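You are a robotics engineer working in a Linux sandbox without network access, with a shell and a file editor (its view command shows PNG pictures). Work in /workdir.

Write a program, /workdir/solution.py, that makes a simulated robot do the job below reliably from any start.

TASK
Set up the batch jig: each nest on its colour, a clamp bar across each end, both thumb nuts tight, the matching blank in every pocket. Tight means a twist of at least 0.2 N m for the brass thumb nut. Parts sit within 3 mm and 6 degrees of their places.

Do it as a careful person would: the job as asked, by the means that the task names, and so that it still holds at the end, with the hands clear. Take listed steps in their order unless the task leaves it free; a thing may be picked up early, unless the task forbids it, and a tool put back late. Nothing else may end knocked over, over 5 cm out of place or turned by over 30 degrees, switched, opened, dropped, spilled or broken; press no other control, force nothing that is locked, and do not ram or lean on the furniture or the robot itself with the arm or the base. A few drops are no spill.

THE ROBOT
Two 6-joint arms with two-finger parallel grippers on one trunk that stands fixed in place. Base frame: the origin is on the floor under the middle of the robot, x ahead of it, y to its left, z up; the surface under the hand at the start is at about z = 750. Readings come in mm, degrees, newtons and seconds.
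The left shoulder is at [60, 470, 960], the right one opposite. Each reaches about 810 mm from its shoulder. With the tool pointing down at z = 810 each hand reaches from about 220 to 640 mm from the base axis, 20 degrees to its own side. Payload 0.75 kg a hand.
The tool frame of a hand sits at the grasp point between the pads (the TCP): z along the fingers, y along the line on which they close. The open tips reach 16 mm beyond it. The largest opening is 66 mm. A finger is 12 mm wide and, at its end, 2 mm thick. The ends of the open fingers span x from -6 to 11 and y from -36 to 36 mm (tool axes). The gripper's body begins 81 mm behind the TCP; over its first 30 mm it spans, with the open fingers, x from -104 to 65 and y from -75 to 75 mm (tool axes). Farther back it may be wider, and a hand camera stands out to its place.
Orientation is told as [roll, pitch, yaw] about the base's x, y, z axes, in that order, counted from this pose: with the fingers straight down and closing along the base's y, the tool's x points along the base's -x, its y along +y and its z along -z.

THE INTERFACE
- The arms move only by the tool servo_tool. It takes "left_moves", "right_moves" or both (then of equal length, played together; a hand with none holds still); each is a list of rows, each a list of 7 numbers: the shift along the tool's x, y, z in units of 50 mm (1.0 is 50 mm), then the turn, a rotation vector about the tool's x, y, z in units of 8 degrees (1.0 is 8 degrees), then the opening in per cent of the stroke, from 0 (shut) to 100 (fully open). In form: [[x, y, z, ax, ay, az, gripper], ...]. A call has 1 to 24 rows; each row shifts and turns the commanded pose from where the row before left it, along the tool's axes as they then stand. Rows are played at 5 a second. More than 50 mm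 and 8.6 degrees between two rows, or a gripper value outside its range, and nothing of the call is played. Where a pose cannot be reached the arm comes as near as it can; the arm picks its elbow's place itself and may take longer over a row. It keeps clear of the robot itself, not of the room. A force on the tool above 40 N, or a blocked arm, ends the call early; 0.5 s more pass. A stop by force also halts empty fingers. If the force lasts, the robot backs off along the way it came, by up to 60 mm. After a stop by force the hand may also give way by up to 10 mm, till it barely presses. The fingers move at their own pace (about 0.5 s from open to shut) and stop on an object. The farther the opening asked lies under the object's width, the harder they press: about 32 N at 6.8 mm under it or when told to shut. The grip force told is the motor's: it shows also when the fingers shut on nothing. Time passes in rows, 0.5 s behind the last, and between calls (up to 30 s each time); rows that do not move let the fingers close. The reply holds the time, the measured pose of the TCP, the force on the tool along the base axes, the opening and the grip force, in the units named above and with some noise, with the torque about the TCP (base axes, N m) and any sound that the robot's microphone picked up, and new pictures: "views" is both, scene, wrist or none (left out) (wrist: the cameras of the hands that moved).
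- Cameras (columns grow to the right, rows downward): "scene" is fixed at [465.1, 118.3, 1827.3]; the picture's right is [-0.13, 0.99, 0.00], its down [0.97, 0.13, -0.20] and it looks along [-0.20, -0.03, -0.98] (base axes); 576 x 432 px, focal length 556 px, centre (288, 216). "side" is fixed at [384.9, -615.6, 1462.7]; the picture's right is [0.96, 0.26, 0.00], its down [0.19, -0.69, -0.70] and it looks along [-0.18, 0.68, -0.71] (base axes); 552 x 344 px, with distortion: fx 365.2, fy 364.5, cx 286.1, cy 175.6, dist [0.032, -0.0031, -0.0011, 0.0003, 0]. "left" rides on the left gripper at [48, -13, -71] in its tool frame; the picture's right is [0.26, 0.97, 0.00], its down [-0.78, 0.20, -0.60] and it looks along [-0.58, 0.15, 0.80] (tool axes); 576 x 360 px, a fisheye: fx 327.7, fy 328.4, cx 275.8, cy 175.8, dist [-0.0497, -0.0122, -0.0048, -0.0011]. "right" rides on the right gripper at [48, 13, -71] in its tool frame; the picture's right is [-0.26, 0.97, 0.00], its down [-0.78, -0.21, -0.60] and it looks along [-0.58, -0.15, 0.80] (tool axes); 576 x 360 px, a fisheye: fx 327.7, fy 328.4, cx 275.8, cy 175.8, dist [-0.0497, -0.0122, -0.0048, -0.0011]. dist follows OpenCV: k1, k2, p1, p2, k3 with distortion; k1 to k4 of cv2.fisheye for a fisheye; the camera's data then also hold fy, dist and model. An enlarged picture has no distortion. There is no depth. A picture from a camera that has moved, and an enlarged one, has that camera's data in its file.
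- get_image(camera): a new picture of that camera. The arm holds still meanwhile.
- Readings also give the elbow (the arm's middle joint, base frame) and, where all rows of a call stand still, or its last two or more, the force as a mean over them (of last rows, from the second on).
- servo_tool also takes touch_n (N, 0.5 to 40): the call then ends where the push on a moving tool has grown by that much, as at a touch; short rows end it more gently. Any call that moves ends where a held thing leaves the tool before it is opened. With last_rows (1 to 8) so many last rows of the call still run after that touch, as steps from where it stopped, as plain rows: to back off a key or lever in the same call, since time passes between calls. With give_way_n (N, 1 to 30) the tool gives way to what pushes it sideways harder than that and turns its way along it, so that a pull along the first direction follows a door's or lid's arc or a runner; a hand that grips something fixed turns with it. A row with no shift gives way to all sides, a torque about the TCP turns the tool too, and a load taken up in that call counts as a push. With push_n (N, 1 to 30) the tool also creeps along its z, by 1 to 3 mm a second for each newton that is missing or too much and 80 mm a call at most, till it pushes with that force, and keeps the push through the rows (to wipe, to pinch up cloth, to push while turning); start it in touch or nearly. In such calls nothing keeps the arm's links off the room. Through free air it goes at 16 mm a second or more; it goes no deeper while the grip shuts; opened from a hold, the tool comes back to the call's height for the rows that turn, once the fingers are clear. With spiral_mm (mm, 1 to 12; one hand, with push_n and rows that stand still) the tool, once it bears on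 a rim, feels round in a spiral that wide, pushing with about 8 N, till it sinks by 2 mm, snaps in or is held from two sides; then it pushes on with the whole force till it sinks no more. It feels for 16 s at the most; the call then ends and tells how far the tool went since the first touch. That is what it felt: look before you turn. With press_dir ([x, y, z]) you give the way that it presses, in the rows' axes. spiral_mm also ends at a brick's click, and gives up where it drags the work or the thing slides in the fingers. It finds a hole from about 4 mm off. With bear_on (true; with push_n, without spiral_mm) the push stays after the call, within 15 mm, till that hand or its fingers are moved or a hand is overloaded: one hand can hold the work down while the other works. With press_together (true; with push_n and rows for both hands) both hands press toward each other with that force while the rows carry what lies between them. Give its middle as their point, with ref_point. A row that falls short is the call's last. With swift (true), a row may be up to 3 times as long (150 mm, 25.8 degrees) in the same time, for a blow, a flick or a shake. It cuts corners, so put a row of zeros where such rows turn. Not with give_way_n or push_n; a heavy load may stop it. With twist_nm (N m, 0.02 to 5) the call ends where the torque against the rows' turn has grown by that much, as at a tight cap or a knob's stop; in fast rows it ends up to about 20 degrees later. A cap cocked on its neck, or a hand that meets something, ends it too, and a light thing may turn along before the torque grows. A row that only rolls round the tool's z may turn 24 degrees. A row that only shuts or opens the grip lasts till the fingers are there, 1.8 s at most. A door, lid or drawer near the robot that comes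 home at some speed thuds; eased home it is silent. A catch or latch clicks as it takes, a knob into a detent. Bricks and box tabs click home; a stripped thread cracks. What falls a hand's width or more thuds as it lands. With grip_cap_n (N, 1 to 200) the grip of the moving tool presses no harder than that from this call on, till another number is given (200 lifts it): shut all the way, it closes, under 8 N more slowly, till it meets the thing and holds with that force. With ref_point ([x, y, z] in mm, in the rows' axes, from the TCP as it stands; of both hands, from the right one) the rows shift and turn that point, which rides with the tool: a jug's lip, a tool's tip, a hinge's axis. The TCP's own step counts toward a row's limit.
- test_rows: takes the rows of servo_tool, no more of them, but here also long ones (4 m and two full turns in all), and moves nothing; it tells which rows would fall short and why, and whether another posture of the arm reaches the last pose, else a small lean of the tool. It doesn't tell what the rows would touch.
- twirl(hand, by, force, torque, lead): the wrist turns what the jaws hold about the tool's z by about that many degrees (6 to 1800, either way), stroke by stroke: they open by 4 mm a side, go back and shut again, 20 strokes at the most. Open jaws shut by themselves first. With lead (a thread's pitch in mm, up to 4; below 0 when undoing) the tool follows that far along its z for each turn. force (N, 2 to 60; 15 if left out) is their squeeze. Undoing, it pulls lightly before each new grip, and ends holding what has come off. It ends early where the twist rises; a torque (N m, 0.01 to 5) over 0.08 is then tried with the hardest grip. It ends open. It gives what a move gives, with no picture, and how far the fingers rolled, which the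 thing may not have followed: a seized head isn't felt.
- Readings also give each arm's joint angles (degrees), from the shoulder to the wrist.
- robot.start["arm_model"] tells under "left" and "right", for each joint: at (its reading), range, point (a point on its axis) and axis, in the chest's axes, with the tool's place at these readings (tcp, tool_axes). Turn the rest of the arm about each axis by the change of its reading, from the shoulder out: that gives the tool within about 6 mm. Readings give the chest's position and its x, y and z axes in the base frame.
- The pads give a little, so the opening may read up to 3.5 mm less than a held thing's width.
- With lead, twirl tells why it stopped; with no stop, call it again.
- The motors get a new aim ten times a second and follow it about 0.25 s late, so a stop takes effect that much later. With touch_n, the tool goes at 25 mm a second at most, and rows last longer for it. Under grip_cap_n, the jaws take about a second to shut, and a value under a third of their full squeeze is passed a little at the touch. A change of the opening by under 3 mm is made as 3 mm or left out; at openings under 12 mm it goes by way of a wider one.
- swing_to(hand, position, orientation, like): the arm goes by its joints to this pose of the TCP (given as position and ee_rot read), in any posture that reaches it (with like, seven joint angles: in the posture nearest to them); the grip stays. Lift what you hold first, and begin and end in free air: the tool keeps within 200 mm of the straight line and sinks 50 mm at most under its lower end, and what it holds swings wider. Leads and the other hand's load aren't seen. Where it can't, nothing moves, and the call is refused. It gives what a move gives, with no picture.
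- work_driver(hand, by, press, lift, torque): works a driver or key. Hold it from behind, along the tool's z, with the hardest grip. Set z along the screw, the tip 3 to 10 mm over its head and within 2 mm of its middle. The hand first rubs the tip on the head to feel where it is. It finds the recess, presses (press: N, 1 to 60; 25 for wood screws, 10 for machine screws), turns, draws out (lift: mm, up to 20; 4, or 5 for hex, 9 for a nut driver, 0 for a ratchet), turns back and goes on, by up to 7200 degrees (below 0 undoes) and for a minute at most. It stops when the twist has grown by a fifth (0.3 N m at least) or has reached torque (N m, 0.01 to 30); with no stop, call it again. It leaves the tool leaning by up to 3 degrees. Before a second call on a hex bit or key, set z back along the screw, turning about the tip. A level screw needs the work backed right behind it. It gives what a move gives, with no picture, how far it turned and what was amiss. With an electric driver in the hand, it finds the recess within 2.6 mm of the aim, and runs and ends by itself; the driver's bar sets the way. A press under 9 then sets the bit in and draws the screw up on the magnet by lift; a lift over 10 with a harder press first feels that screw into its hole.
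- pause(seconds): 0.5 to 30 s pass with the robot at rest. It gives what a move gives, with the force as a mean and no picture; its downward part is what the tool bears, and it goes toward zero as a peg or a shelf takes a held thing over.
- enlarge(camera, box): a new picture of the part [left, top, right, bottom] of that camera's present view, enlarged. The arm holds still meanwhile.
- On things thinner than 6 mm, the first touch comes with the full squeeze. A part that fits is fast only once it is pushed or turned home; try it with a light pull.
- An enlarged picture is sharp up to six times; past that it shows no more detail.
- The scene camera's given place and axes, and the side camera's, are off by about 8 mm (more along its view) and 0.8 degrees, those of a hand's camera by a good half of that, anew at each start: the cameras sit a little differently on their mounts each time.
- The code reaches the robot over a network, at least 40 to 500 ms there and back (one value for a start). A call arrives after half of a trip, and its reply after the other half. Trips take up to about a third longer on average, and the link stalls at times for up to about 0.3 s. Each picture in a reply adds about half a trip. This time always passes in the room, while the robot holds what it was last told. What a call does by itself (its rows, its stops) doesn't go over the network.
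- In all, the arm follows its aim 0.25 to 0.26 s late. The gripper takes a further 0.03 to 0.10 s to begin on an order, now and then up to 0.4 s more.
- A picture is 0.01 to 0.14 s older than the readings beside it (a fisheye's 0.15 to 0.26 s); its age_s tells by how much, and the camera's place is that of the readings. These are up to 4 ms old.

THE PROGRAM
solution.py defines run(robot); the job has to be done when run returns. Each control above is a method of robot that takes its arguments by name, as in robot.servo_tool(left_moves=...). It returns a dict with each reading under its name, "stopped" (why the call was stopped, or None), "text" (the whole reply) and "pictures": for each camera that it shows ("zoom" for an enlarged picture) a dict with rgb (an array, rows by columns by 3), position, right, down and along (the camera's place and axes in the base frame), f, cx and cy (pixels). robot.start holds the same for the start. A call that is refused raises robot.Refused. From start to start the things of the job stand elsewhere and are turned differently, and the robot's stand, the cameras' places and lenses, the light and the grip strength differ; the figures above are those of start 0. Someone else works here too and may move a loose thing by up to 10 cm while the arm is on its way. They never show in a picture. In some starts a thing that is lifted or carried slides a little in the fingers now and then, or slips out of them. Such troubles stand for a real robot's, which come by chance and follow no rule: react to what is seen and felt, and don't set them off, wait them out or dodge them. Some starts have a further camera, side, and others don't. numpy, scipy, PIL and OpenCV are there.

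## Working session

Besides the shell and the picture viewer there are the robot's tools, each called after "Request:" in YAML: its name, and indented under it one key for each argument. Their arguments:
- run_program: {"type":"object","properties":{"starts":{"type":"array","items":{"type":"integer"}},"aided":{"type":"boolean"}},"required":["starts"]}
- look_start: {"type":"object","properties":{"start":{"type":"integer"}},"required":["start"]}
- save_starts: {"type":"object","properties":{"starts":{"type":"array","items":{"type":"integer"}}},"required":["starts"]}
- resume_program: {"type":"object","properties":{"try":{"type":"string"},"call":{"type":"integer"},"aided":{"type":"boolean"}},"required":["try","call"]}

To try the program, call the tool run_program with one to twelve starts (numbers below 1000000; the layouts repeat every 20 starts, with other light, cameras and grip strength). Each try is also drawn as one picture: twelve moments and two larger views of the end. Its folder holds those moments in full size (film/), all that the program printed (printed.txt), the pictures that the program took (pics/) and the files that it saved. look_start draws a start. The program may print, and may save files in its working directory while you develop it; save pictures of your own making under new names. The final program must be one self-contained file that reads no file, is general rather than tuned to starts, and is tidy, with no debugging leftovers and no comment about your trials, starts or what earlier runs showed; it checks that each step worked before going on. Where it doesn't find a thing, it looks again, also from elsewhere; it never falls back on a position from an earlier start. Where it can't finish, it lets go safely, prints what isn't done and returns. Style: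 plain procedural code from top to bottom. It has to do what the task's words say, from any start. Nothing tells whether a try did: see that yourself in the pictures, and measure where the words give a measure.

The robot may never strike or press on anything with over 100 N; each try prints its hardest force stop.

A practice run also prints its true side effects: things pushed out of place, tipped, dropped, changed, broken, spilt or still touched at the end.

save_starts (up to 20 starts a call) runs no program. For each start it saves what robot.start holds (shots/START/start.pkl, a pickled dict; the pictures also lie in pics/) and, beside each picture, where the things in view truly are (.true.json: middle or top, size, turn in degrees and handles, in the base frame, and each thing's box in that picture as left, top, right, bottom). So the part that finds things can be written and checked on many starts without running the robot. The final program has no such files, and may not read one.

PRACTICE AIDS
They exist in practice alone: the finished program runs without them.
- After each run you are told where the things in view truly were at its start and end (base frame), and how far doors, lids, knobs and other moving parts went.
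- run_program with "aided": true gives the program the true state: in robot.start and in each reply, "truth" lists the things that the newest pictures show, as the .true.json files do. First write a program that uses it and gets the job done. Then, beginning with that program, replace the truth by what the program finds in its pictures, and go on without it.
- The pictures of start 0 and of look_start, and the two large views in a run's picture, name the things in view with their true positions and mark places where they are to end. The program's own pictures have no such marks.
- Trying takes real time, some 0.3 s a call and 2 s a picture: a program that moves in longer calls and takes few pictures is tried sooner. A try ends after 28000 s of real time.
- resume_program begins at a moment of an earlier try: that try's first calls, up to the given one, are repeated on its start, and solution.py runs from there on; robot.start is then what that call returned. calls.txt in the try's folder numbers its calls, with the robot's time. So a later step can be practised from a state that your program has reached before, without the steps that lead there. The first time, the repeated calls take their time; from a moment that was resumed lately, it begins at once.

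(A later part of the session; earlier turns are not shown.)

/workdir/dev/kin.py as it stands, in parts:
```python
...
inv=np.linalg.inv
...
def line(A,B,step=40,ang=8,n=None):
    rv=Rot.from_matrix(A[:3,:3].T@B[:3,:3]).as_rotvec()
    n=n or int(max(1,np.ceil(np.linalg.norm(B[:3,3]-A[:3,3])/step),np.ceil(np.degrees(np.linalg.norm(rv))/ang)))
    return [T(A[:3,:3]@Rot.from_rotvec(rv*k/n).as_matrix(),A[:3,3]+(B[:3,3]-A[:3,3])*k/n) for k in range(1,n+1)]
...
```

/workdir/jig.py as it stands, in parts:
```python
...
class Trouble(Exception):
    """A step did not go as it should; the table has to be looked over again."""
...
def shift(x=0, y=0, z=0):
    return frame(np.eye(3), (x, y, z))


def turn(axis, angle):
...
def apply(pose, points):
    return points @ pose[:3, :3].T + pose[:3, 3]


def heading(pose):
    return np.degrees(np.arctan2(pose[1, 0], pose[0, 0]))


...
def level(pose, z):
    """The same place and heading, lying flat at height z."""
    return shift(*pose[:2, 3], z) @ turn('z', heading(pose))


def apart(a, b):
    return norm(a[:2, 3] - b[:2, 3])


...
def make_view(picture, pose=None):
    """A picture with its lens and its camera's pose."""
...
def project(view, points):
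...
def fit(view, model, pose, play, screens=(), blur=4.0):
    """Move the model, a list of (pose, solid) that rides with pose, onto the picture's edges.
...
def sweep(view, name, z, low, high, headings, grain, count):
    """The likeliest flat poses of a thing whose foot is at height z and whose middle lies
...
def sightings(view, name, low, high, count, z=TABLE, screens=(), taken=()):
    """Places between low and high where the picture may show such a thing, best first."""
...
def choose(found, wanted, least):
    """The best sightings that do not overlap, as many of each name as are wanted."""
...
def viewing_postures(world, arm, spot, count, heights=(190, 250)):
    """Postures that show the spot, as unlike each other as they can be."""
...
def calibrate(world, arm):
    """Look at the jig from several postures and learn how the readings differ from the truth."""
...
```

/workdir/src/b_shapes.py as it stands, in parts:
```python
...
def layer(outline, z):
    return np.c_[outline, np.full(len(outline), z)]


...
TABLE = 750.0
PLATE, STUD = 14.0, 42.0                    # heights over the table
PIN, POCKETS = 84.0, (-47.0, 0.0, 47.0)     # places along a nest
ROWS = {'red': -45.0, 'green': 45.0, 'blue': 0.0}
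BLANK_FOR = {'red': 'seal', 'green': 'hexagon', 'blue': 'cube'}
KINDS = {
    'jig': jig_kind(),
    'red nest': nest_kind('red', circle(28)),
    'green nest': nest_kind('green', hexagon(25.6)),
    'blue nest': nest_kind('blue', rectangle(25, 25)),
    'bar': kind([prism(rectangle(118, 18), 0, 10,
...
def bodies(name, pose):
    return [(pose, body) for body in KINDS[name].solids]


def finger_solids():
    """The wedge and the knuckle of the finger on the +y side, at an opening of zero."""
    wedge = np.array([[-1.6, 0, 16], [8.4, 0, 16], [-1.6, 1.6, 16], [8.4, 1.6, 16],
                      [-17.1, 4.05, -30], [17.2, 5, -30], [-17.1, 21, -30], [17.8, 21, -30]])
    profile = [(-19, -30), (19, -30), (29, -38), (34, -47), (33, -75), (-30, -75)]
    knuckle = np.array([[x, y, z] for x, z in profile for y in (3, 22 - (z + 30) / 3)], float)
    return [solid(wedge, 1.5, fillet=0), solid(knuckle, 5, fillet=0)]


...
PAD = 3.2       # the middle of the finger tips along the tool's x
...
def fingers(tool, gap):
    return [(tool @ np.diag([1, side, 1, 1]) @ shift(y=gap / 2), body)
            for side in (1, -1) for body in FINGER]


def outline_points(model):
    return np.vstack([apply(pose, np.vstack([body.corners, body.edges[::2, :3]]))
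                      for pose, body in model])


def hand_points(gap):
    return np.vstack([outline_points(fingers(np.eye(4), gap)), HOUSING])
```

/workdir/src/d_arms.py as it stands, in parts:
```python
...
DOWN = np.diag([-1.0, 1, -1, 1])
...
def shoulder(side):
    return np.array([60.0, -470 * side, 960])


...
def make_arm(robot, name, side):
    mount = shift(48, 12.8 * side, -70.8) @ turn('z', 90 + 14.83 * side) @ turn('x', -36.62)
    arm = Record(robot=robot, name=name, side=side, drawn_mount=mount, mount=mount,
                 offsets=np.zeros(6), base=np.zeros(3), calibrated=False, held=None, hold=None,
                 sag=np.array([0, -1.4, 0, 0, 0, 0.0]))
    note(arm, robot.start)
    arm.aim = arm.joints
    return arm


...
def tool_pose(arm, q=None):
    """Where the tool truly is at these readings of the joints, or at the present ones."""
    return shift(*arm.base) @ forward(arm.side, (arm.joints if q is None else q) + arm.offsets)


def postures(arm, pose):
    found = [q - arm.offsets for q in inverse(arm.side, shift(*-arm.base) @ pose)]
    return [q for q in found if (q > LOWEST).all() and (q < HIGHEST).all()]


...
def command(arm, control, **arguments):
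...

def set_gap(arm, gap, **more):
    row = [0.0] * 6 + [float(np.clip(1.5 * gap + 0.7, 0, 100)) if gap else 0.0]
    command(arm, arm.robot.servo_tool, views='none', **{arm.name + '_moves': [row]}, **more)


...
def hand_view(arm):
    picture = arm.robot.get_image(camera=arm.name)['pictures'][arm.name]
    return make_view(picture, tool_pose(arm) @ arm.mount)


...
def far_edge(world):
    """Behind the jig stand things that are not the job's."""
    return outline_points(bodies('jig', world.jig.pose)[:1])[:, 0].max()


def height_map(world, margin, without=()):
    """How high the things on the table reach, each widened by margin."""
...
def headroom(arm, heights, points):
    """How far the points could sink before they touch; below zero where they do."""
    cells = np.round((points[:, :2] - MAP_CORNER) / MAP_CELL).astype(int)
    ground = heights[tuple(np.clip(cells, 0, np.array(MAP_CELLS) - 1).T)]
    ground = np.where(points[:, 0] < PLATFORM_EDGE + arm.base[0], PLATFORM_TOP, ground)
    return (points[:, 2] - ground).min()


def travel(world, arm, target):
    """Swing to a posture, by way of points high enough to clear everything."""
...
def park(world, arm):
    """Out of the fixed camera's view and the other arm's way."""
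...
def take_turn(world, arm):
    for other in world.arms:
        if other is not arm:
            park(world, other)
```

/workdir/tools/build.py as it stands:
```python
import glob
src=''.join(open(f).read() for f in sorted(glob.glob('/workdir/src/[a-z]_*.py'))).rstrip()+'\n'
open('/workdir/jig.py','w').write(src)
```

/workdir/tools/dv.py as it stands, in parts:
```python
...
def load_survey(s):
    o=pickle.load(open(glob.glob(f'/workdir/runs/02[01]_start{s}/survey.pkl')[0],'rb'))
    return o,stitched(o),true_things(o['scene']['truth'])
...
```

```bash
cd /workdir; python - <<'E'
s=open('src/d_arms.py').read()
s=s.replace('''def set_gap(arm, gap, **more):
    row = [0.0] * 6 + [float(np.clip(1.5 * gap + 0.7, 0, 100)) if gap else 0.0]
    command(arm, arm.robot.servo_tool, views='none', **{arm.name + '_moves': [row]}, **more)
''','''def stand(arm, views='none', **more):
    """Play a row that stands still."""
    rows = {arm.name + '_moves': [[0.0] * 6 + [arm.opening]]}
    return command(arm, arm.robot.servo_tool, views=views, **rows, **more)


def set_gap(arm, gap):
    arm.opening = float(min(1.5 * gap + 0.7, 100)) if gap else 0.0
    stand(arm)
''')
s=s.replace('''    picture = arm.robot.get_image(camera=arm.name)['pictures'][arm.name]
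''','''    picture = stand(arm, 'wrist')['pictures'][arm.name]
''')
s=s.replace("sag=np.array([0, -1.4, 0, 0, 0, 0.0]))","sag=np.array([0, -1.4, 0, 0, 0, 0.0]), opening=100.0)")
open('src/d_arms.py','w').write(s)
s=open('src/b_shapes.py').read()
s=s.replace("profile = [(-19, -30), (19, -30), (29, -38), (34, -47), (33, -75), (-30, -75)]","profile = [(-18, -30), (18, -30), (28, -42), (32, -52), (30, -75), (-28, -75)]").replace("for y in (3, 22 - (z + 30) / 3)","for y in (4.5, 21 - (z + 30) / 3)")
open('src/b_shapes.py','w').write(s)
E
cat > src/f_survey.py <<'E'
# ---------------------------------------------------------------- finding the things

SURE = 0.62     # the score from which a sighting needs no second look


def make_seats():
    """Every place on the jig, in the order of the job; entry: how high its way in begins."""
    seats = [(0 if y else 1, colour + ' nest', shift(0, y, PLATE), STUD - PLATE - 3 * bool(y))
             for colour, y in ROWS.items()]
    for x in (-PIN, PIN):
        seats += [(2, 'bar', shift(x, 0, PLATE + 10) @ turn('z', 90), STUD - PLATE - 10),
                  (3, 'nut', shift(x, 0, PLATE + 20), STUD - PLATE - 20)]
    seats += [(4, BLANK_FOR[colour], shift(x, y, PLATE), 10)
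              for colour, y in ROWS.items() for x in POCKETS]
    return [Record(stage=stage, name=name, pose=pose, entry=entry, part=None, done=False)
            for stage, name, pose, entry in sorted(seats, key=lambda seat: seat[0])]


def scene_view(robot):
    """The fixed camera's picture, with the table pieced together from enlargements."""
    whole = robot.get_image(camera='scene')['pictures']['scene']
    size = np.array(whole['rgb'].shape[1::-1])
    table = layer(np.array(list(itertools.product(range(170, 700, 10), range(-650, 651, 10)))), TABLE)
    pixels = project(make_view(whole), table)
    low, high, tile = np.maximum(pixels.min(0), 0), np.minimum(pixels.max(0), size), size / 3
    rgb = cv2.resize(whole['rgb'], None, fx=3, fy=3, interpolation=cv2.INTER_CUBIC)
    for corner in itertools.product(*(np.linspace(a, b - t, int(np.ceil((b - a) / t)))
                                      for a, b, t in zip(low, high, tile))):
        if ((pixels > corner) & (pixels < corner + tile)).all(1).sum() > 20:
            box = np.r_[corner, corner + tile].tolist()
            zoom = robot.enlarge(camera='scene', box=box)['pictures']['zoom']
            k = 3 * whole['f'] / zoom['f']
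            offset = [3 * whole[c] - 0.5 - k * (zoom[c] - 0.5) for c in ('cx', 'cy')]
            cv2.warpAffine(zoom['rgb'], np.c_[k * np.eye(2), offset], rgb.shape[1::-1], rgb,
                           borderMode=cv2.BORDER_TRANSPARENT)
    return make_view(dict(whole, rgb=rgb, fy=3 * whole['f'], **{c: 3 * whole[c] for c in ('f', 'cx', 'cy')}))


def assembly(world):
    return [b for t in [world.jig] + [p for p in world.parts if p.seat] for b in bodies(t.name, t.pose)]


def move_jig(world, pose):
    for thing in [p for p in world.parts if p.seat]:
        thing.pose = pose @ inv(world.jig.pose) @ thing.pose
    world.jig.pose = pose


def survey_jig(world, view):
    if not any(part.seat for part in world.parts):
        best = sightings(view, 'jig', (200, -400), (700, 400), 4)[0]
        if best.score < 0.4:
            raise Trouble('the jig is not in sight')
        world.jig = Record(name='jig', pose=level(best.pose, TABLE))
        return
    old = world.jig.pose
    starts = sweep(view, 'jig', TABLE, old[:2, 3] - 120, old[:2, 3] + 120,
                   heading(old) + np.arange(-45, 46, 2.5), 2, 8)
    best = max((fit(view, [(s @ inv(old) @ p, b) for p, b in assembly(world)], s, (5, 5, 0.5, 0.2, 0.2, 3))
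                for s in [level(old, TABLE)] + starts), key=lambda f: f.share)
    move_jig(world, level(best.pose, TABLE))


def loose_sightings(world, view, wanted, low, high, screens=(), count=40):
    long = [name for name in wanted if KINDS[name].symmetry == 180]
    found = [f for name in sorted(set(long))
             for f in sightings(view, name, low, high, 5, screens=screens, taken=[world.jig])]
    taken = [world.jig] + choose(found, long, 0.5)
    return found + [f for name in sorted(set(wanted) - set(long))
                    for f in sightings(view, name, low, high, count, screens=screens, taken=taken)]


def look_closer(world, spot, wanted):
    """What a hand's camera sees round a spot on the table."""
    for arm in sorted(world.arms, key=lambda arm: norm(shoulder(arm.side) - spot)):
        for q in viewing_postures(world, arm, spot, 1):
            take_turn(world, arm)
            travel(world, arm, q)
            view = hand_view(arm)
            high = np.minimum(spot[:2] + 90, [far_edge(world) + 25, np.inf])
            return loose_sightings(world, view, wanted, spot[:2] - 90, high, fingers(tool_pose(arm), arm.gap), 10)
    return []


def survey(world):
    """Find the jig and the loose parts anew; look at the doubtful ones from close by."""
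    for arm in world.arms:
        park(world, arm)
    view = scene_view(world.robot)
    survey_jig(world, view)
    wanted = [seat.name for seat in world.seats if not seat.part]
    seated = [part for part in world.parts if part.seat]
    low, high = np.array([170, -650]), np.array([far_edge(world) + 25, 650])
    found = loose_sightings(world, view, wanted, low, high)

    def keep(least):
        chosen = choose(found, wanted, least)
        world.parts = seated + [Record(name=f.name, pose=level(f.pose, TABLE), seat=None) for f in chosen]
        return chosen

    keep(0.3)
    for arm in world.arms:
        if not arm.calibrated:
            calibrate(world, arm)
    spots = [np.array([x, y, TABLE]) for y in range(-540, 541, 120) for x in (high[0] - 75, high[0] - 200)]
    looked = []
    while len(choose(found, wanted, SURE)) < len(wanted):
        doubtful = [f.pose[:3, 3] for f in keep(0.3) if f.score <= SURE]
        spot = next((s for s in doubtful + spots if all(norm(s - t) > 35 for t in looked)), None)
        if spot is None:
            break
        looked.append(spot)
        found = [f for f in found if f.score > SURE or norm(f.pose[:3, 3] - spot) > 35]
        found += look_closer(world, spot, wanted)
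    keep(0.5)
    if world.bounds is None:
        corners = outline_points([b for t in [world.jig] + world.parts for b in bodies(t.name, t.pose)])
        world.bounds = corners[:, :2].min(0) + 3, corners[:, :2].max(0) - 3


E
cat > src/g_plan.py <<'E'
# ---------------------------------------------------------------- choosing arm and grip

HOVER = 42.0
LEANS = (0, 8, -8, 16, -16, 23, -23, 29, -29, 35, 40)
SPARE = 14.0    # how much wider than a part the fingers open


def grip_pose(name, lean, offset):
    """The tool's pose in the frame of a part that it grips, leaning about the closing line."""
    height = KINDS[name].pinch + 5 * abs(np.sin(np.radians(lean))) + 2 * np.cos(np.radians(lean))
    return shift(offset * (1 if lean >= 0 else -1), 0, height) @ turn('y', -lean) @ DOWN @ shift(-PAD, 0, -14)


def alike(name, pose):
    """The poses in which a part looks and fits the same."""
    return [pose @ turn('z', a) for a in range(0, 360, KINDS[name].symmetry or 15)]


def strain(q):
    """How awkward a posture is: a stretched elbow, a straight or a twisted wrist."""
    return (max(0, 42 - q[2]) / 20) ** 2 + (max(0, 40 - abs(q[4])) / 18) ** 2 + (q[3] / 110) ** 2 \
        + 0.5 * (q[4] < 0)


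def stances(world, name, pose, gap, without, lift=0.0):
    """For each arm and grip, the best way to have the hand on a part that lies at this pose."""
    maps = [height_map(world, margin, without) for margin in (2, 6, 12)]
    points, table = hand_points(gap), {}
    for arm, lean, offset in itertools.product(world.arms, LEANS, KINDS[name].offsets):
        grip, options = grip_pose(name, lean, offset), []
        if norm(shoulder(arm.side)[:2] - pose[:2, 3]) > 630 + 3.5 * abs(lean) - offset:
            continue
        for way in alike(name, pose):
            tool = shift(z=lift) @ way @ grip
            for q in postures(arm, tool):
                options.append((strain(q) + world.doubt * world.dice.random(), way, tool, q))
        for cost, way, tool, q in sorted(options, key=lambda option: option[0]):
            key, hand = (arm.name, lean, offset), apply(tool, points)
            if key in table and table[key].cost < cost:
                break
            high = [h for h in postures(arm, shift(z=HOVER + 18) @ tool) if abs(h - q).max() < 45]
            if high and abs(q[4]) > 14 and headroom(arm, maps[0], hand) > 0:
                cost += sum(p for p, m in zip((1.0, 0.3), maps[1:]) if headroom(arm, m, hand) < 0)
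                if key not in table or cost < table[key].cost:
                    table[key] = Record(arm=arm, cost=cost, pose=way, grip=grip, joints=q)
    return table


def release_height(world, seat):
    """A nest next to a seated one is let go above it, and slides down its pins."""
    beside = [s for s in world.seats if s.part and 'nest' in s.name and apart(s.pose, seat.pose) < 50]
    return 10.5 if 'nest' in seat.name and beside else seat.entry - 0.5 if seat.name == 'nut' else 0.0


def seat_stances(world, seat):
    return stances(world, seat.name, world.jig.pose @ seat.pose, KINDS[seat.name].width + 5, [],
                   release_height(world, seat))


def part_stances(world, part, pose=None):
    return stances(world, part.name, part.pose if pose is None else pose,
                   KINDS[part.name].width + SPARE, [part])


def best_move(start, end, care):
    """The cheapest grip that serves at both ends; care weighs the end."""
    moves = [Record(cost=start[key].cost + care * (end[key].cost + (key[1] / 32) ** 2 + (key[2] / 36) ** 2),
                    start=start[key], end=end[key]) for key in start if key in end]
    return min(moves, key=lambda move: move.cost, default=Record(cost=np.inf))


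def free_spots(world, part, count):
    """Bare places among the job's things, those that both arms reach best first."""
    heights, (low, high) = height_map(world, 14, [part]), world.bounds
    points, spots = outline_points(bodies(part.name, shift(z=0.5))), []
    places = sorted(itertools.product(np.arange(low[0], high[0], 12), np.arange(low[1], high[1], 12)),
                    key=lambda p: max(norm(shoulder(side)[:2] - p) for side in (1, -1)))
    for place in places:
        if all(norm(spot[:2, 3] - place) > 35 for spot in spots):
            for angle in range(0, KINDS[part.name].symmetry or 1, 30 if KINDS[part.name].symmetry != 90 else 45):
                pose = shift(*place, TABLE) @ turn('z', angle)
                body = apply(pose, points)
                if (body[:, :2] > low).all() and (body[:, :2] < high).all() \
                        and headroom(world.arms[0], heights, body) > 0:
                    spots.append(pose)
        if len(spots) >= count:
            break
    return spots


def plan(world, seats):
    """The next move: a part to its seat, or else to a spot from which it can get there."""
    parts = [(part, part_stances(world, part)) for part in world.parts
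             if not part.seat and part.name in [seat.name for seat in seats]]
    ends = [(seat, seat_stances(world, seat)) for seat in seats]
    pairs = [(best_move(start, end, 2), part, seat, start, end) for part, start in parts
             for seat, end in ends if seat.name == part.name and start and end]
    if not pairs:
        raise Trouble('no %s is in sight and within reach' % seats[0].name)
    move, part, seat, start, end = min(pairs, key=lambda pair: pair[0].cost)
    best = Record(cost=move.cost, move=move, part=part, seat=seat)
    if best.cost > 3:
        for spot in free_spots(world, part, 16):
            between = part_stances(world, part, spot)
            first = best_move(start, between, 0.5)
            cost = 2.5 + first.cost + min(best_move(between, e, 2).cost for s, e in ends if s.name == part.name)
            if cost < best.cost:
                best = Record(cost=cost, move=first, part=part, seat=None)
    if best.cost == np.inf:
        raise Trouble('no grip takes the %s to its place' % part.name)
    return best


E
cat > tools/an19.py <<'E'
from dv import *
for s in range(100,120) if len(sys.argv)<2 else map(int,sys.argv[1:]):
    o,v,T=load_survey(s); robot=Record(start=o['start'])
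    arms=[make_arm(robot,'left',-1),make_arm(robot,'right',1)]
    world=Record(arms=arms,jig=Record(name='jig',pose=[p for n,p in T if n=='jig'][0]),parts=[Record(name=n,pose=p,seat=None) for n,p in T if n!='jig'],seats=make_seats(),doubt=0,dice=np.random.default_rng(0),bounds=None)
    C=dict(pickle.load(open('view/cands.pkl','rb')))[s]; j=max(C['jig'],key=lambda f:f.share); off=shift(*(world.jig.pose[:2,3]-j.pose[:2,3]))
    n1=[p for n,p in T if n=='nut'][0]; world.parts.append(Record(name='nut',pose=level(max([off@f.pose for f in C['nut'][:2]],key=lambda p:apart(p,n1)),TABLE),seat=None))
    corners = outline_points([b for t in [world.jig] + world.parts for b in bodies(t.name, t.pose)]); world.bounds = corners[:, :2].min(0) + 3, corners[:, :2].max(0) - 3
    t0=time.time(); out=[]
    try:
      for n in range(40):
        left=[s_ for s_ in world.seats if not s_.part]
        if not left: break
        b=plan(world,[s_ for s_ in left if s_.stage==left[0].stage]); m=b.move
        lean=np.degrees(np.arcsin(m.start.grip[0,2])); out.append('%s%s%s%d/%d:%.1f'%(b.part.name[:3],'>' if b.seat else '~',m.start.arm.name[0].upper(),round(lean),abs(apply(m.start.grip,np.array([PAD,0,14]))[0])+.5,m.cost))
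        b.part.pose=m.end.pose
        if b.seat: b.seat.part=b.part; b.part.seat=b.seat
    except Trouble as e: out.append('TROUBLE %s'%e)
    print(s,'%.0fs'%(time.time()-t0),len(out),' '.join(out),flush=True)
E
(python tools/an19.py 100 101 102 103 104 105 106 107 108 109 > view/p1.txt &); sleep 1; python tools/an19.py 110 111 112 113 114 115 116 117 118 119 > view/p2.txt; sleep 5; cat view/p1.txt view/p2.txt
```

```text
100 8s 23 gre>L0/0:0.0 red>L0/0:0.1 blu>L0/0:0.0 bar~R0/0:0.0 bar>L16/22:1.3 bar~R0/0:0.0 bar>L16/22:1.3 nut>L0/0:0.0 nut~R-8/0:0.0 nut>L0/0:0.0 sea>L0/0:0.0 hex>L0/0:0.0 hex>L0/0:0.0 hex>L-8/0:0.1 cub>L23/0:1.1 sea~R0/0:0.0 sea>L0/0:0.0 cub~R0/0:0.0 cub>L0/0:0.6 sea~R-8/0:0.0 sea>L0/0:0.6 cub~R0/0:0.0 cub>L0/0:0.6
101 6s 20 gre>L0/0:0.0 red>L0/0:0.0 blu>L0/0:0.1 bar~R0/0:0.0 bar>L0/0:0.6 bar~R0/0:0.0 bar>L0/0:0.6 nut>R-16/0:0.8 nut>L-23/0:1.0 sea>L0/0:0.0 cub>L0/0:0.0 hex>L0/0:0.1 cub>L-8/0:0.2 cub>L-8/0:0.8 sea>R23/0:1.6 hex>L29/0:2.5 sea~R0/0:0.0 sea>L0/0:0.6 hex~R0/0:0.0 hex>L0/0:0.6
102 7s 23 red>L0/0:0.0 gre>L0/0:0.3 blu>L0/0:0.0 bar~R0/0:0.0 bar>L0/0:0.6 bar~R0/0:0.0 bar>L0/0:0.6 nut>L0/0:0.0 nut~R0/0:0.0 nut>L0/0:0.0 sea>L0/0:0.0 cub>L0/0:0.0 hex>L16/0:0.5 cub>L16/0:0.5 sea>L23/0:1.0 sea~R0/0:0.0 sea>L0/0:0.6 hex~R16/0:0.1 hex>L0/0:0.0 cub~R0/0:0.0 cub>L0/0:0.6 hex~R0/0:0.0 hex>L0/0:0.6
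103 5s 19 red>L-8/0:0.1 gre>L0/0:0.3 blu>L-8/0:0.1 bar~R-8/0:0.1 bar>L0/0:0.6 bar~R-8/0:0.1 bar>L0/0:0.6 nut>L0/0:0.0 nut>R23/0:1.0 sea>L0/0:0.0 sea>L0/0:0.0 cub>L0/0:0.0 cub>L0/0:0.0 hex>L8/0:0.1 sea>L8/0:1.0 hex>L23/0:1.2 cub>L29/0:2.3 hex~R-8/0:0.0 hex>L0/0:0.6
104 6s 19 red>L-8/0:0.1 gre>L0/0:1.3 blu>L-8/0:0.1 bar>R0/0:0.6 bar~R-8/0:0.0 bar>L-8/0:0.7 nut>R0/0:0.0 nut~R-8/0:0.0 nut>L0/0:0.0 hex>L0/0:0.0 sea>R0/0:0.0 cub>L0/0:0.0 sea>L0/0:0.0 cub>R-8/0:0.7 hex>R-16/0:1.1 sea>R23/0:1.2 cub>R-23/0:1.7 hex~R0/0:0.0 hex>L0/0:0.6
105 0s 2 red>L-8/0:0.2 TROUBLE no green nest is in sight and within reach
106 7s 22 red>L0/0:0.0 gre>L0/0:0.3 blu>L0/0:0.0 bar>R23/22:2.4 bar~R0/0:0.0 bar>L8/22:0.9 nut>R-23/0:1.0 nut~R0/0:0.0 nut>L8/0:0.1 cub>L16/0:0.5 sea>L-16/0:0.6 sea>R-16/0:1.5 sea>R29/0:1.7 cub~R0/0:0.0 cub>L0/0:0.6 cub>L35/0:3.5 hex~R0/0:0.0 hex>L0/0:0.0 hex~R0/0:0.0 hex>L0/0:0.6 hex~R0/0:0.0 hex>L0/0:0.6
107 4s 17 red>L0/0:0.0 gre>L-8/0:0.1 blu>L0/0:0.1 bar>R0/0:0.6 bar~R0/0:0.0 bar>L0/0:0.6 nut>R0/0:0.1 nut>R35/0:2.4 sea>R0/0:0.0 sea>R8/0:0.1 hex>L8/0:0.1 cub>R-8/0:0.7 hex>R-16/0:1.1 cub>R-16/0:1.2 sea>R-16/0:1.2 cub>R-29/0:1.8 hex>L29/0:2.4
108 9s 23 gre>L0/0:0.0 red>L0/0:0.0 blu>L0/0:0.0 bar~R0/0:0.3 bar>L29/22:3.1 bar~R0/22:0.2 bar>L29/22:3.3 nut>L16/0:0.5 nut~R0/0:0.0 nut>L0/0:0.0 hex>L0/0:0.0 cub>L0/0:0.0 sea>L0/0:0.0 sea>L-16/0:0.5 hex>L-29/0:1.7 sea~R16/0:0.1 sea>L0/0:0.0 cub~R0/0:0.0 cub>L0/0:0.6 cub~R0/0:0.0 cub>L0/0:0.6 hex~R0/0:0.0 hex>L0/0:0.6
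109 8s 22 red>L0/0:0.3 gre>L0/0:0.0 blu>L0/0:0.0 bar~R-8/22:0.2 bar~L35/22:1.2 bar>L0/0:0.6 bar~R0/0:0.0 bar~L35/22:1.2 bar>L8/0:0.7 nut>R29/0:1.7 nut>L35/0:2.5 sea>L0/0:0.0 cub>L0/0:0.0 cub>L0/0:0.1 hex>L16/0:0.5 cub>L16/0:0.5 sea>R29/0:2.2 hex>L-29/0:2.4 sea~R0/0:0.0 sea>L0/0:0.6 hex~R0/0:0.0 hex>L0/0:0.6
110 5s 19 gre>L0/0:0.0 red>L0/0:0.4 blu>L-8/0:0.1 bar>R0/0:0.6 bar~R16/0:0.3 bar>L0/22:0.7 nut>R0/0:0.0 nut~R0/0:0.0 nut>L0/0:0.0 sea>L0/0:0.0 hex>L0/0:0.0 hex>L0/0:0.0 sea>R0/0:0.0 cub>L-16/0:0.5 cub>R-8/0:0.7 sea>R23/0:1.2 cub>R23/0:1.7 hex~R-8/0:0.0 hex>L0/0:0.6
111 5s 21 red>L0/0:0.0 gre>L-23/0:1.1 blu>L-8/0:0.1 bar>R-8/0:0.7 bar~R29/0:0.4 bar>L0/0:0.6 nut>R8/0:0.1 nut~R0/0:0.0 nut>L0/0:0.0 sea>L0/0:0.0 sea>R8/0:0.1 cub>R-16/0:1.2 sea>R29/0:1.7 hex>R23/0:1.7 cub>R-29/0:1.9 hex~R0/0:0.0 hex>L8/0:0.5 hex~R0/0:0.0 hex>L-16/0:1.1 cub~R0/0:0.0 cub>L0/0:0.6
112 6s 18 gre>L-8/0:0.4 red>L-8/0:0.1 blu>L-8/0:0.2 bar>R8/0:0.7 bar~R0/0:0.2 bar>L-23/0:2.0 nut>R8/0:0.1 nut~R-16/0:3.1 nut>L0/0:0.0 hex>L0/0:0.0 cub>L0/0:0.0 cub>L-8/0:0.1 hex>L-8/0:0.1 cub>L-8/0:0.4 sea>R-8/0:0.7 sea>R-23/0:1.0 hex>L-16/0:1.1 sea>R-29/0:2.5
113 6s 21 red>L0/0:0.0 gre>L8/0:0.1 blu>L0/0:0.0 bar>R-8/0:0.8 bar~R-8/22:0.3 bar>L23/22:3.1 nut>R-8/0:0.1 nut~R0/0:0.0 nut>L0/0:0.0 sea>L0/0:0.0 hex>L0/0:0.0 sea>L0/0:0.0 sea>L-16/0:0.6 hex>L23/0:1.1 cub>R-16/0:1.2 cub~R0/0:0.0 cub>L0/0:0.0 hex~R0/0:0.0 hex>L0/0:0.0 cub~R-16/0:0.5 cub>L0/0:0.6
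114 6s 20 gre>L-8/0:0.2 red>L-8/0:0.2 blu>L-8/0:0.2 bar>L8/22:0.9 bar~R35/22:1.5 bar>L0/0:0.6 nut>R-16/0:0.5 nut~R-8/0:0.0 nut>L0/0:0.0 sea>L0/0:0.0 hex>L0/0:0.0 sea>L0/0:0.0 cub>L0/0:0.0 sea>L-8/0:0.1 hex>L-8/0:0.1 cub>L-16/0:1.1 hex~R0/0:0.0 hex>L0/0:0.6 cub~R0/0:0.0 cub>L0/0:0.6
115 7s 22 red>L0/0:0.3 gre>L0/0:1.3 blu>L0/0:0.0 bar~R-23/22:0.5 bar>L8/22:0.9 bar~R-23/22:0.7 bar>L8/22:0.9 nut>L0/0:0.0 nut~R-8/0:0.0 nut>L0/0:0.0 hex>L0/0:0.0 cub>L0/0:0.0 cub>L-8/0:0.1 sea>L-16/0:0.5 sea>L-16/0:0.6 sea>L29/0:2.3 cub~R0/0:0.0 cub>L0/0:0.6 hex~R0/0:0.0 hex>L0/0:0.6 hex~R0/0:0.0 hex>L0/0:0.6
116 5s 19 red>L0/0:0.0 gre>L0/0:1.3 blu>L0/0:0.0 bar~R0/0:0.0 bar>L0/0:0.6 bar~R40/22:2.6 bar>L16/22:1.6 nut>L23/0:1.0 nut>R-29/0:1.7 sea>L0/0:0.0 hex>L0/0:0.0 sea>L0/0:0.0 cub>L0/0:0.0 hex>L0/0:0.0 cub>L0/0:0.0 sea>L16/0:1.1 hex>L23/0:2.0 cub~R0/0:0.0 cub>L0/0:0.6
117 4s 17 gre>L0/0:0.0 red>L0/0:0.0 blu>L0/0:0.1 bar>R0/22:0.7 bar>R-8/22:1.1 nut>R8/0:0.1 nut>R-16/0:0.5 sea>R0/0:0.0 sea>R0/0:0.0 sea>R0/0:0.0 cub>R0/0:0.1 hex>R16/0:0.5 cub>R0/0:0.6 hex>R-16/0:1.1 cub>R-16/0:1.1 hex~R-8/0:0.0 hex>L0/0:0.6
118 7s 21 red>L0/0:0.0 gre>L0/0:0.0 blu>L0/0:0.0 bar>R29/22:2.6 bar~R0/0:0.0 bar>L-8/0:0.7 nut>L0/0:0.0 nut~R0/0:0.0 nut>L0/0:0.0 sea>L0/0:0.0 cub>L0/0:0.0 cub>L0/0:0.0 hex>L16/0:0.5 sea>R23/0:1.6 sea>L29/0:1.8 cub~R-8/0:0.0 cub>L0/0:0.6 hex~R-8/0:0.0 hex>L0/0:0.6 hex~R0/0:0.0 hex>L0/0:0.6
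119 5s 18 red>L-8/0:0.2 gre>L35/24:4.9 blu>L-23/0:1.1 bar>R0/0:0.9 bar~R-29/22:0.9 bar>L0/0:0.6 nut>R0/0:0.0 nut>R29/0:2.0 sea>R0/0:0.0 sea>R8/0:0.1 cub>L-8/0:0.2 cub>R-16/0:0.6 cub>R8/0:0.7 sea>R23/0:1.0 hex>R23/0:1.0 hex>R-16/0:1.3 hex~R0/0:0.0 hex>L23/0:1.9
```

```bash
cd /workdir && ls -la . src tools && wc -l src/*.py && cat src/a_head.py src/b_shapes.py
```

```text
.:
total 92
drwxr-xr-x 10 agent agent  4096 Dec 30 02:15 .
drwxr-xr-x 22 root  root   4096 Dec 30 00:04 ..
drwxr-xr-x  3 agent agent  4096 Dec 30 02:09 dev
-rw-r--r--  1 agent agent 44408 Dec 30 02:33 jig.py
drwxr-xr-x  2 agent agent  4096 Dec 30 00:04 pics
drwxr-xr-x 42 agent agent  4096 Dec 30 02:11 runs
drwxr-xr-x 22 agent agent  4096 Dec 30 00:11 shots
-rw-r--r--  1 agent agent  4456 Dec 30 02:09 solution.py
drwxr-xr-x  2 agent agent  4096 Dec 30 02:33 src
drwxr-xr-x  3 agent agent  4096 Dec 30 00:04 start0
drwxr-xr-x  2 agent agent  4096 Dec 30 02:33 tools
drwxr-xr-x  2 agent agent  4096 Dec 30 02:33 view

src:
total 68
drwxr-xr-x  2 agent agent  4096 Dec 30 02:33 .
drwxr-xr-x 10 agent agent  4096 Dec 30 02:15 ..
-rw-r--r--  1 agent agent  1924 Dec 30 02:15 a_head.py
-rw-r--r--  1 agent agent  6294 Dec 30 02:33 b_shapes.py
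-rw-r--r--  1 agent agent 10416 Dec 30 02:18 c_vision.py
-rw-r--r--  1 agent agent  9418 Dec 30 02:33 d_arms.py
-rw-r--r--  1 agent agent  4776 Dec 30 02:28 e_calibrate.py
-rw-r--r--  1 agent agent  5862 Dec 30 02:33 f_survey.py
-rw-r--r--  1 agent agent  5720 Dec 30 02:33 g_plan.py

tools:
total 120
drwxr-xr-x  2 agent agent 4096 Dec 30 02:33 .
drwxr-xr-x 10 agent agent 4096 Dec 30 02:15 ..
-rw-r--r--  1 agent agent  736 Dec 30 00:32 an1.py
-rw-r--r--  1 agent agent 1011 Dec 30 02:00 an10.py
-rw-r--r--  1 agent agent  733 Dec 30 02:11 an11.py
-rw-r--r--  1 agent agent  722 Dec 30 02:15 an12.py
-rw-r--r--  1 agent agent 1688 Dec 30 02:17 an13.py
-rw-r--r--  1 agent agent  976 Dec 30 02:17 an14.py
-rw-r--r--  1 agent agent 1172 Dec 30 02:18 an15.py
-rw-r--r--  1 agent agent 4301 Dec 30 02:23 an16.py
-rw-r--r--  1 agent agent 1451 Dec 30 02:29 an17.py
-rw-r--r--  1 agent agent  647 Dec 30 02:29 an18.py
-rw-r--r--  1 agent agent 1577 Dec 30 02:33 an19.py
-rw-r--r--  1 agent agent 1038 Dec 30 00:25 an2.py
-rw-r--r--  1 agent agent 1941 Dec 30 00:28 an3.py
-rw-r--r--  1 agent agent 1791 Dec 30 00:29 an4.py
-rw-r--r--  1 agent agent 1851 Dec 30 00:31 an5.py
-rw-r--r--  1 agent agent 1502 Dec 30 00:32 an6.py
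-rw-r--r--  1 agent agent  455 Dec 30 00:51 an7.py
-rw-r--r--  1 agent agent  451 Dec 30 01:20 an8.py
-rw-r--r--  1 agent agent  846 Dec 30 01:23 an9.py
-rw-r--r--  1 agent agent  147 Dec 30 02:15 build.py
-rw-r--r--  1 agent agent 1050 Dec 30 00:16 common.py
-rw-r--r--  1 agent agent 2221 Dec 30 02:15 dv.py
-rw-r--r--  1 agent agent  905 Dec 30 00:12 layouts.py
-rw-r--r--  1 agent agent 1316 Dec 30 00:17 meas.py
-rw-r--r--  1 agent agent  563 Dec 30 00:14 mont.py
-rw-r--r--  1 agent agent 1094 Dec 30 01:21 plot.py
-rw-r--r--  1 agent agent  626 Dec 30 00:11 sheet.py
   72 src/a_head.py
  150 src/b_shapes.py
  202 src/c_vision.py
  225 src/d_arms.py
   96 src/e_calibrate.py
  120 src/f_survey.py
  113 src/g_plan.py
  978 total
"""Set up the batch jig: nests, clamp bars, thumb nuts, blanks.

The fixed camera finds the things. Each arm is calibrated on the jig with its hand camera, and
every grip and every insertion is aimed by fitting edge models of the parts to hand pictures.
Lengths are in mm, angles in degrees; poses are 4 x 4 matrices in a frame whose table is level.
"""
import itertools
from types import SimpleNamespace as Record

import cv2
import numpy as np
from numpy.linalg import inv, norm
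from scipy.optimize import least_squares
from scipy.spatial import ConvexHull
from scipy.spatial.transform import Rotation


class Trouble(Exception):
    """A step did not go as it should; the table has to be looked over again."""


# ---------------------------------------------------------------- poses

def frame(axes, origin=(0, 0, 0)):
    pose = np.eye(4)
    pose[:3, :3], pose[:3, 3] = axes, origin
    return pose


def shift(x=0, y=0, z=0):
    return frame(np.eye(3), (x, y, z))


def turn(axis, angle):
    i, j = {'x': (1, 2), 'y': (2, 0), 'z': (0, 1)}[axis]
    pose = np.eye(4)
    pose[i, i] = pose[j, j] = np.cos(np.radians(angle))
    pose[j, i] = np.sin(np.radians(angle))
    pose[i, j] = -pose[j, i]
    return pose


def from_six(six):
    """The pose of a shift and a rotation vector."""
    return frame(Rotation.from_rotvec(six[3:], degrees=True).as_matrix(), six[:3])


def to_six(pose):
    return np.r_[pose[:3, 3], Rotation.from_matrix(pose[:3, :3]).as_rotvec(degrees=True)]


def apply(pose, points):
    return points @ pose[:3, :3].T + pose[:3, 3]


def heading(pose):
    return np.degrees(np.arctan2(pose[1, 0], pose[0, 0]))


def tilt(pose):
    return np.degrees(np.arccos(np.clip(pose[2, 2], -1, 1)))


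def level(pose, z):
    """The same place and heading, lying flat at height z."""
    return shift(*pose[:2, 3], z) @ turn('z', heading(pose))


def apart(a, b):
    return norm(a[:2, 3] - b[:2, 3])


# ---------------------------------------------------------------- shapes

def polygon(corners, across):
    a = 2 * np.pi * np.arange(corners) / corners
    return across / 2 * np.c_[np.cos(a), np.sin(a)]


def circle(diameter):
    return polygon(40 if diameter > 15 else 16, diameter)


def hexagon(across_flats):
    return polygon(6, across_flats / np.cos(np.pi / 6))


def rectangle(length, width):
    return np.array([[1, -1], [1, 1], [-1, 1], [-1, -1]]) * [length / 2, width / 2]


def layer(outline, z):
    return np.c_[outline, np.full(len(outline), z)]


def edge_samples(a, b, face1, face2, step):
    """Rows of point, direction and the two face normals along the edge from a to b."""
    count = int(np.ceil(norm(b - a) / step))
    points = a + np.outer((np.arange(count) + 0.5) / count, b - a)
    return np.hstack([points, np.tile(np.r_[(b - a) / norm(b - a), face1, face2], (count, 1))])


def solid(corners, step=2.0, marks=(), fillet=0.5):
    """A convex body; marks are the outlines of holes and prints on its top."""
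    hull = ConvexHull(corners)
    normals, edges = hull.equations[:, :3], []
    for f, k in itertools.product(range(len(normals)), range(3)):
        g = hull.neighbors[f, k]
        if g > f and normals[f] @ normals[g] < 0.999:
            a, b = corners[np.delete(hull.simplices[f], k)]
            inset = 0.29 * fillet * (normals[f] + normals[g]) * (normals[f] @ normals[g] < 0.3)
            edges.append(edge_samples(a - inset, b - inset, normals[f], normals[g], step))
    up = np.array([0, 0, 1.0])
    for outline in marks:
        ring = layer(outline, corners[:, 2].max())
        edges += [edge_samples(a, b, up, 0 * up, step) for a, b in zip(ring, np.roll(ring, -1, 0))]
    return Record(corners=corners, planes=np.unique(hull.equations.round(4), axis=0),
                  edges=np.vstack(edges))


def prism(outline, low, high, **more):
    return solid(np.vstack([layer(outline, low), layer(outline, high)]), **more)


def patches(colour, xs, ys, z):
    return colour, layer(np.array(list(itertools.product(xs, ys)), float), z)


def kind(solids, paint, symmetry, height, width=0, pinch=0, offsets=(0,)):
    """symmetry: the turn that leaves it the same; width: across the grip; pinch: the height
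    of the finger tips over its foot; offsets: where along its length it may be taken."""
    return Record(solids=solids, paint=paint, symmetry=symmetry, height=height, width=width,
                  pinch=pinch, offsets=offsets)


def nest_kind(colour, pocket):
    marks = [pocket + [x, 0] for x in POCKETS] + [circle(9) + [x, 0] for x in (-PIN, PIN)]
    return kind([prism(rectangle(196, 41), 0, 10, marks=marks)],
                [patches(colour, (-70, -23.5, 23.5, 70), (-14, -7, 0, 7, 14), 10)],
                180, 10, 41, 1.5, (0, -24, -45))


def blank_kind(colour, outline, symmetry, width):
    spots = np.linspace(-6, 6, 5)
    return kind([prism(outline, 0, 24, step=1.2)], [patches(colour, spots, spots, 24)],
                symmetry, 24, width, 12)


def jig_kind():
    half = np.array([[110.5, -8.6], [110.5, 8.6], [68, 8.6], [68, 11.8], [-68, 11.8], [-68, 8.6]])
    stripes = [np.vstack([half, -half]) + [0, y] for y in ROWS.values()]
    solids = [prism(rectangle(226, 156), 0, PLATE, marks=stripes, step=3)]
    for x, y in itertools.product((-PIN, PIN), ROWS.values()):
        top, tip = (39, 4.6) if y else (STUD, 6.4)
        rings = [layer(polygon(12, d) + [x, y], z) for d, z in ((8, PLATE), (8, top - 3), (tip, top))]
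        solids.append(solid(np.vstack(rings), step=6))
    paint = [patches(colour, (-104, -97, -72, 72, 97, 104), (y - 4, y + 4), PLATE)
             for colour, y in ROWS.items()]
    return kind(solids, paint, 360, PLATE)


def nut_kind():
    head = [layer(circle(d), z) for d, z in ((25.4, 8), (25.4, 19.6), (23, 21))]
    solids = [solid(np.vstack(head), step=1.2, marks=[circle(8)]), prism(circle(16), 0, 8)]
    return kind(solids, [('brass', layer(circle(16), 21))], 0, 21, 25.5, 10)


TABLE = 750.0
PLATE, STUD = 14.0, 42.0                    # heights over the table
PIN, POCKETS = 84.0, (-47.0, 0.0, 47.0)     # places along a nest
ROWS = {'red': -45.0, 'green': 45.0, 'blue': 0.0}
BLANK_FOR = {'red': 'seal', 'green': 'hexagon', 'blue': 'cube'}
KINDS = {
    'jig': jig_kind(),
    'red nest': nest_kind('red', circle(28)),
    'green nest': nest_kind('green', hexagon(25.6)),
    'blue nest': nest_kind('blue', rectangle(25, 25)),
    'bar': kind([prism(rectangle(118, 18), 0, 10,
                       marks=[circle(9.4) + [y, 0] for y in ROWS.values()])],
                [patches('black', (-33, -22, -12, 12, 22, 33), (-4, 0, 4), 10)],
                180, 10, 18, 1.5, (0, -22)),
    'nut': nut_kind(),
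    'seal': blank_kind('brass', circle(27), 0, 27),
    'hexagon': blank_kind('copper', hexagon(24.6), 60, 24.6),
    'cube': blank_kind('steel', rectangle(24, 24), 90, 24),
}


def bodies(name, pose):
    return [(pose, body) for body in KINDS[name].solids]


def finger_solids():
    """The wedge and the knuckle of the finger on the +y side, at an opening of zero."""
    wedge = np.array([[-1.6, 0, 16], [8.4, 0, 16], [-1.6, 1.6, 16], [8.4, 1.6, 16],
                      [-17.1, 4.05, -30], [17.2, 5, -30], [-17.1, 21, -30], [17.8, 21, -30]])
    profile = [(-18, -30), (18, -30), (28, -42), (32, -52), (30, -75), (-28, -75)]
    knuckle = np.array([[x, y, z] for x, z in profile for y in (4.5, 21 - (z + 30) / 3)], float)
    return [solid(wedge, 1.5, fillet=0), solid(knuckle, 5, fillet=0)]


FINGER = finger_solids()
PAD = 3.2       # the middle of the finger tips along the tool's x
HOUSING = np.vstack([solid(np.array(list(itertools.product(*box)), float), 8).edges[:, :3] for box in (
    ((-28, 28), (-76, 76), (-99, -73)), ((40, 66), (-23, 23), (-100, -70)),
    ((-110, -68), (-21, 21), (-138, -97)), ((-36, 36), (-36, 36), (-230, -99)))])


def fingers(tool, gap):
    return [(tool @ np.diag([1, side, 1, 1]) @ shift(y=gap / 2), body)
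            for side in (1, -1) for body in FINGER]


def outline_points(model):
    return np.vstack([apply(pose, np.vstack([body.corners, body.edges[::2, :3]]))
                      for pose, body in model])


def hand_points(gap):
    return np.vstack([outline_points(fingers(np.eye(4), gap)), HOUSING])
```

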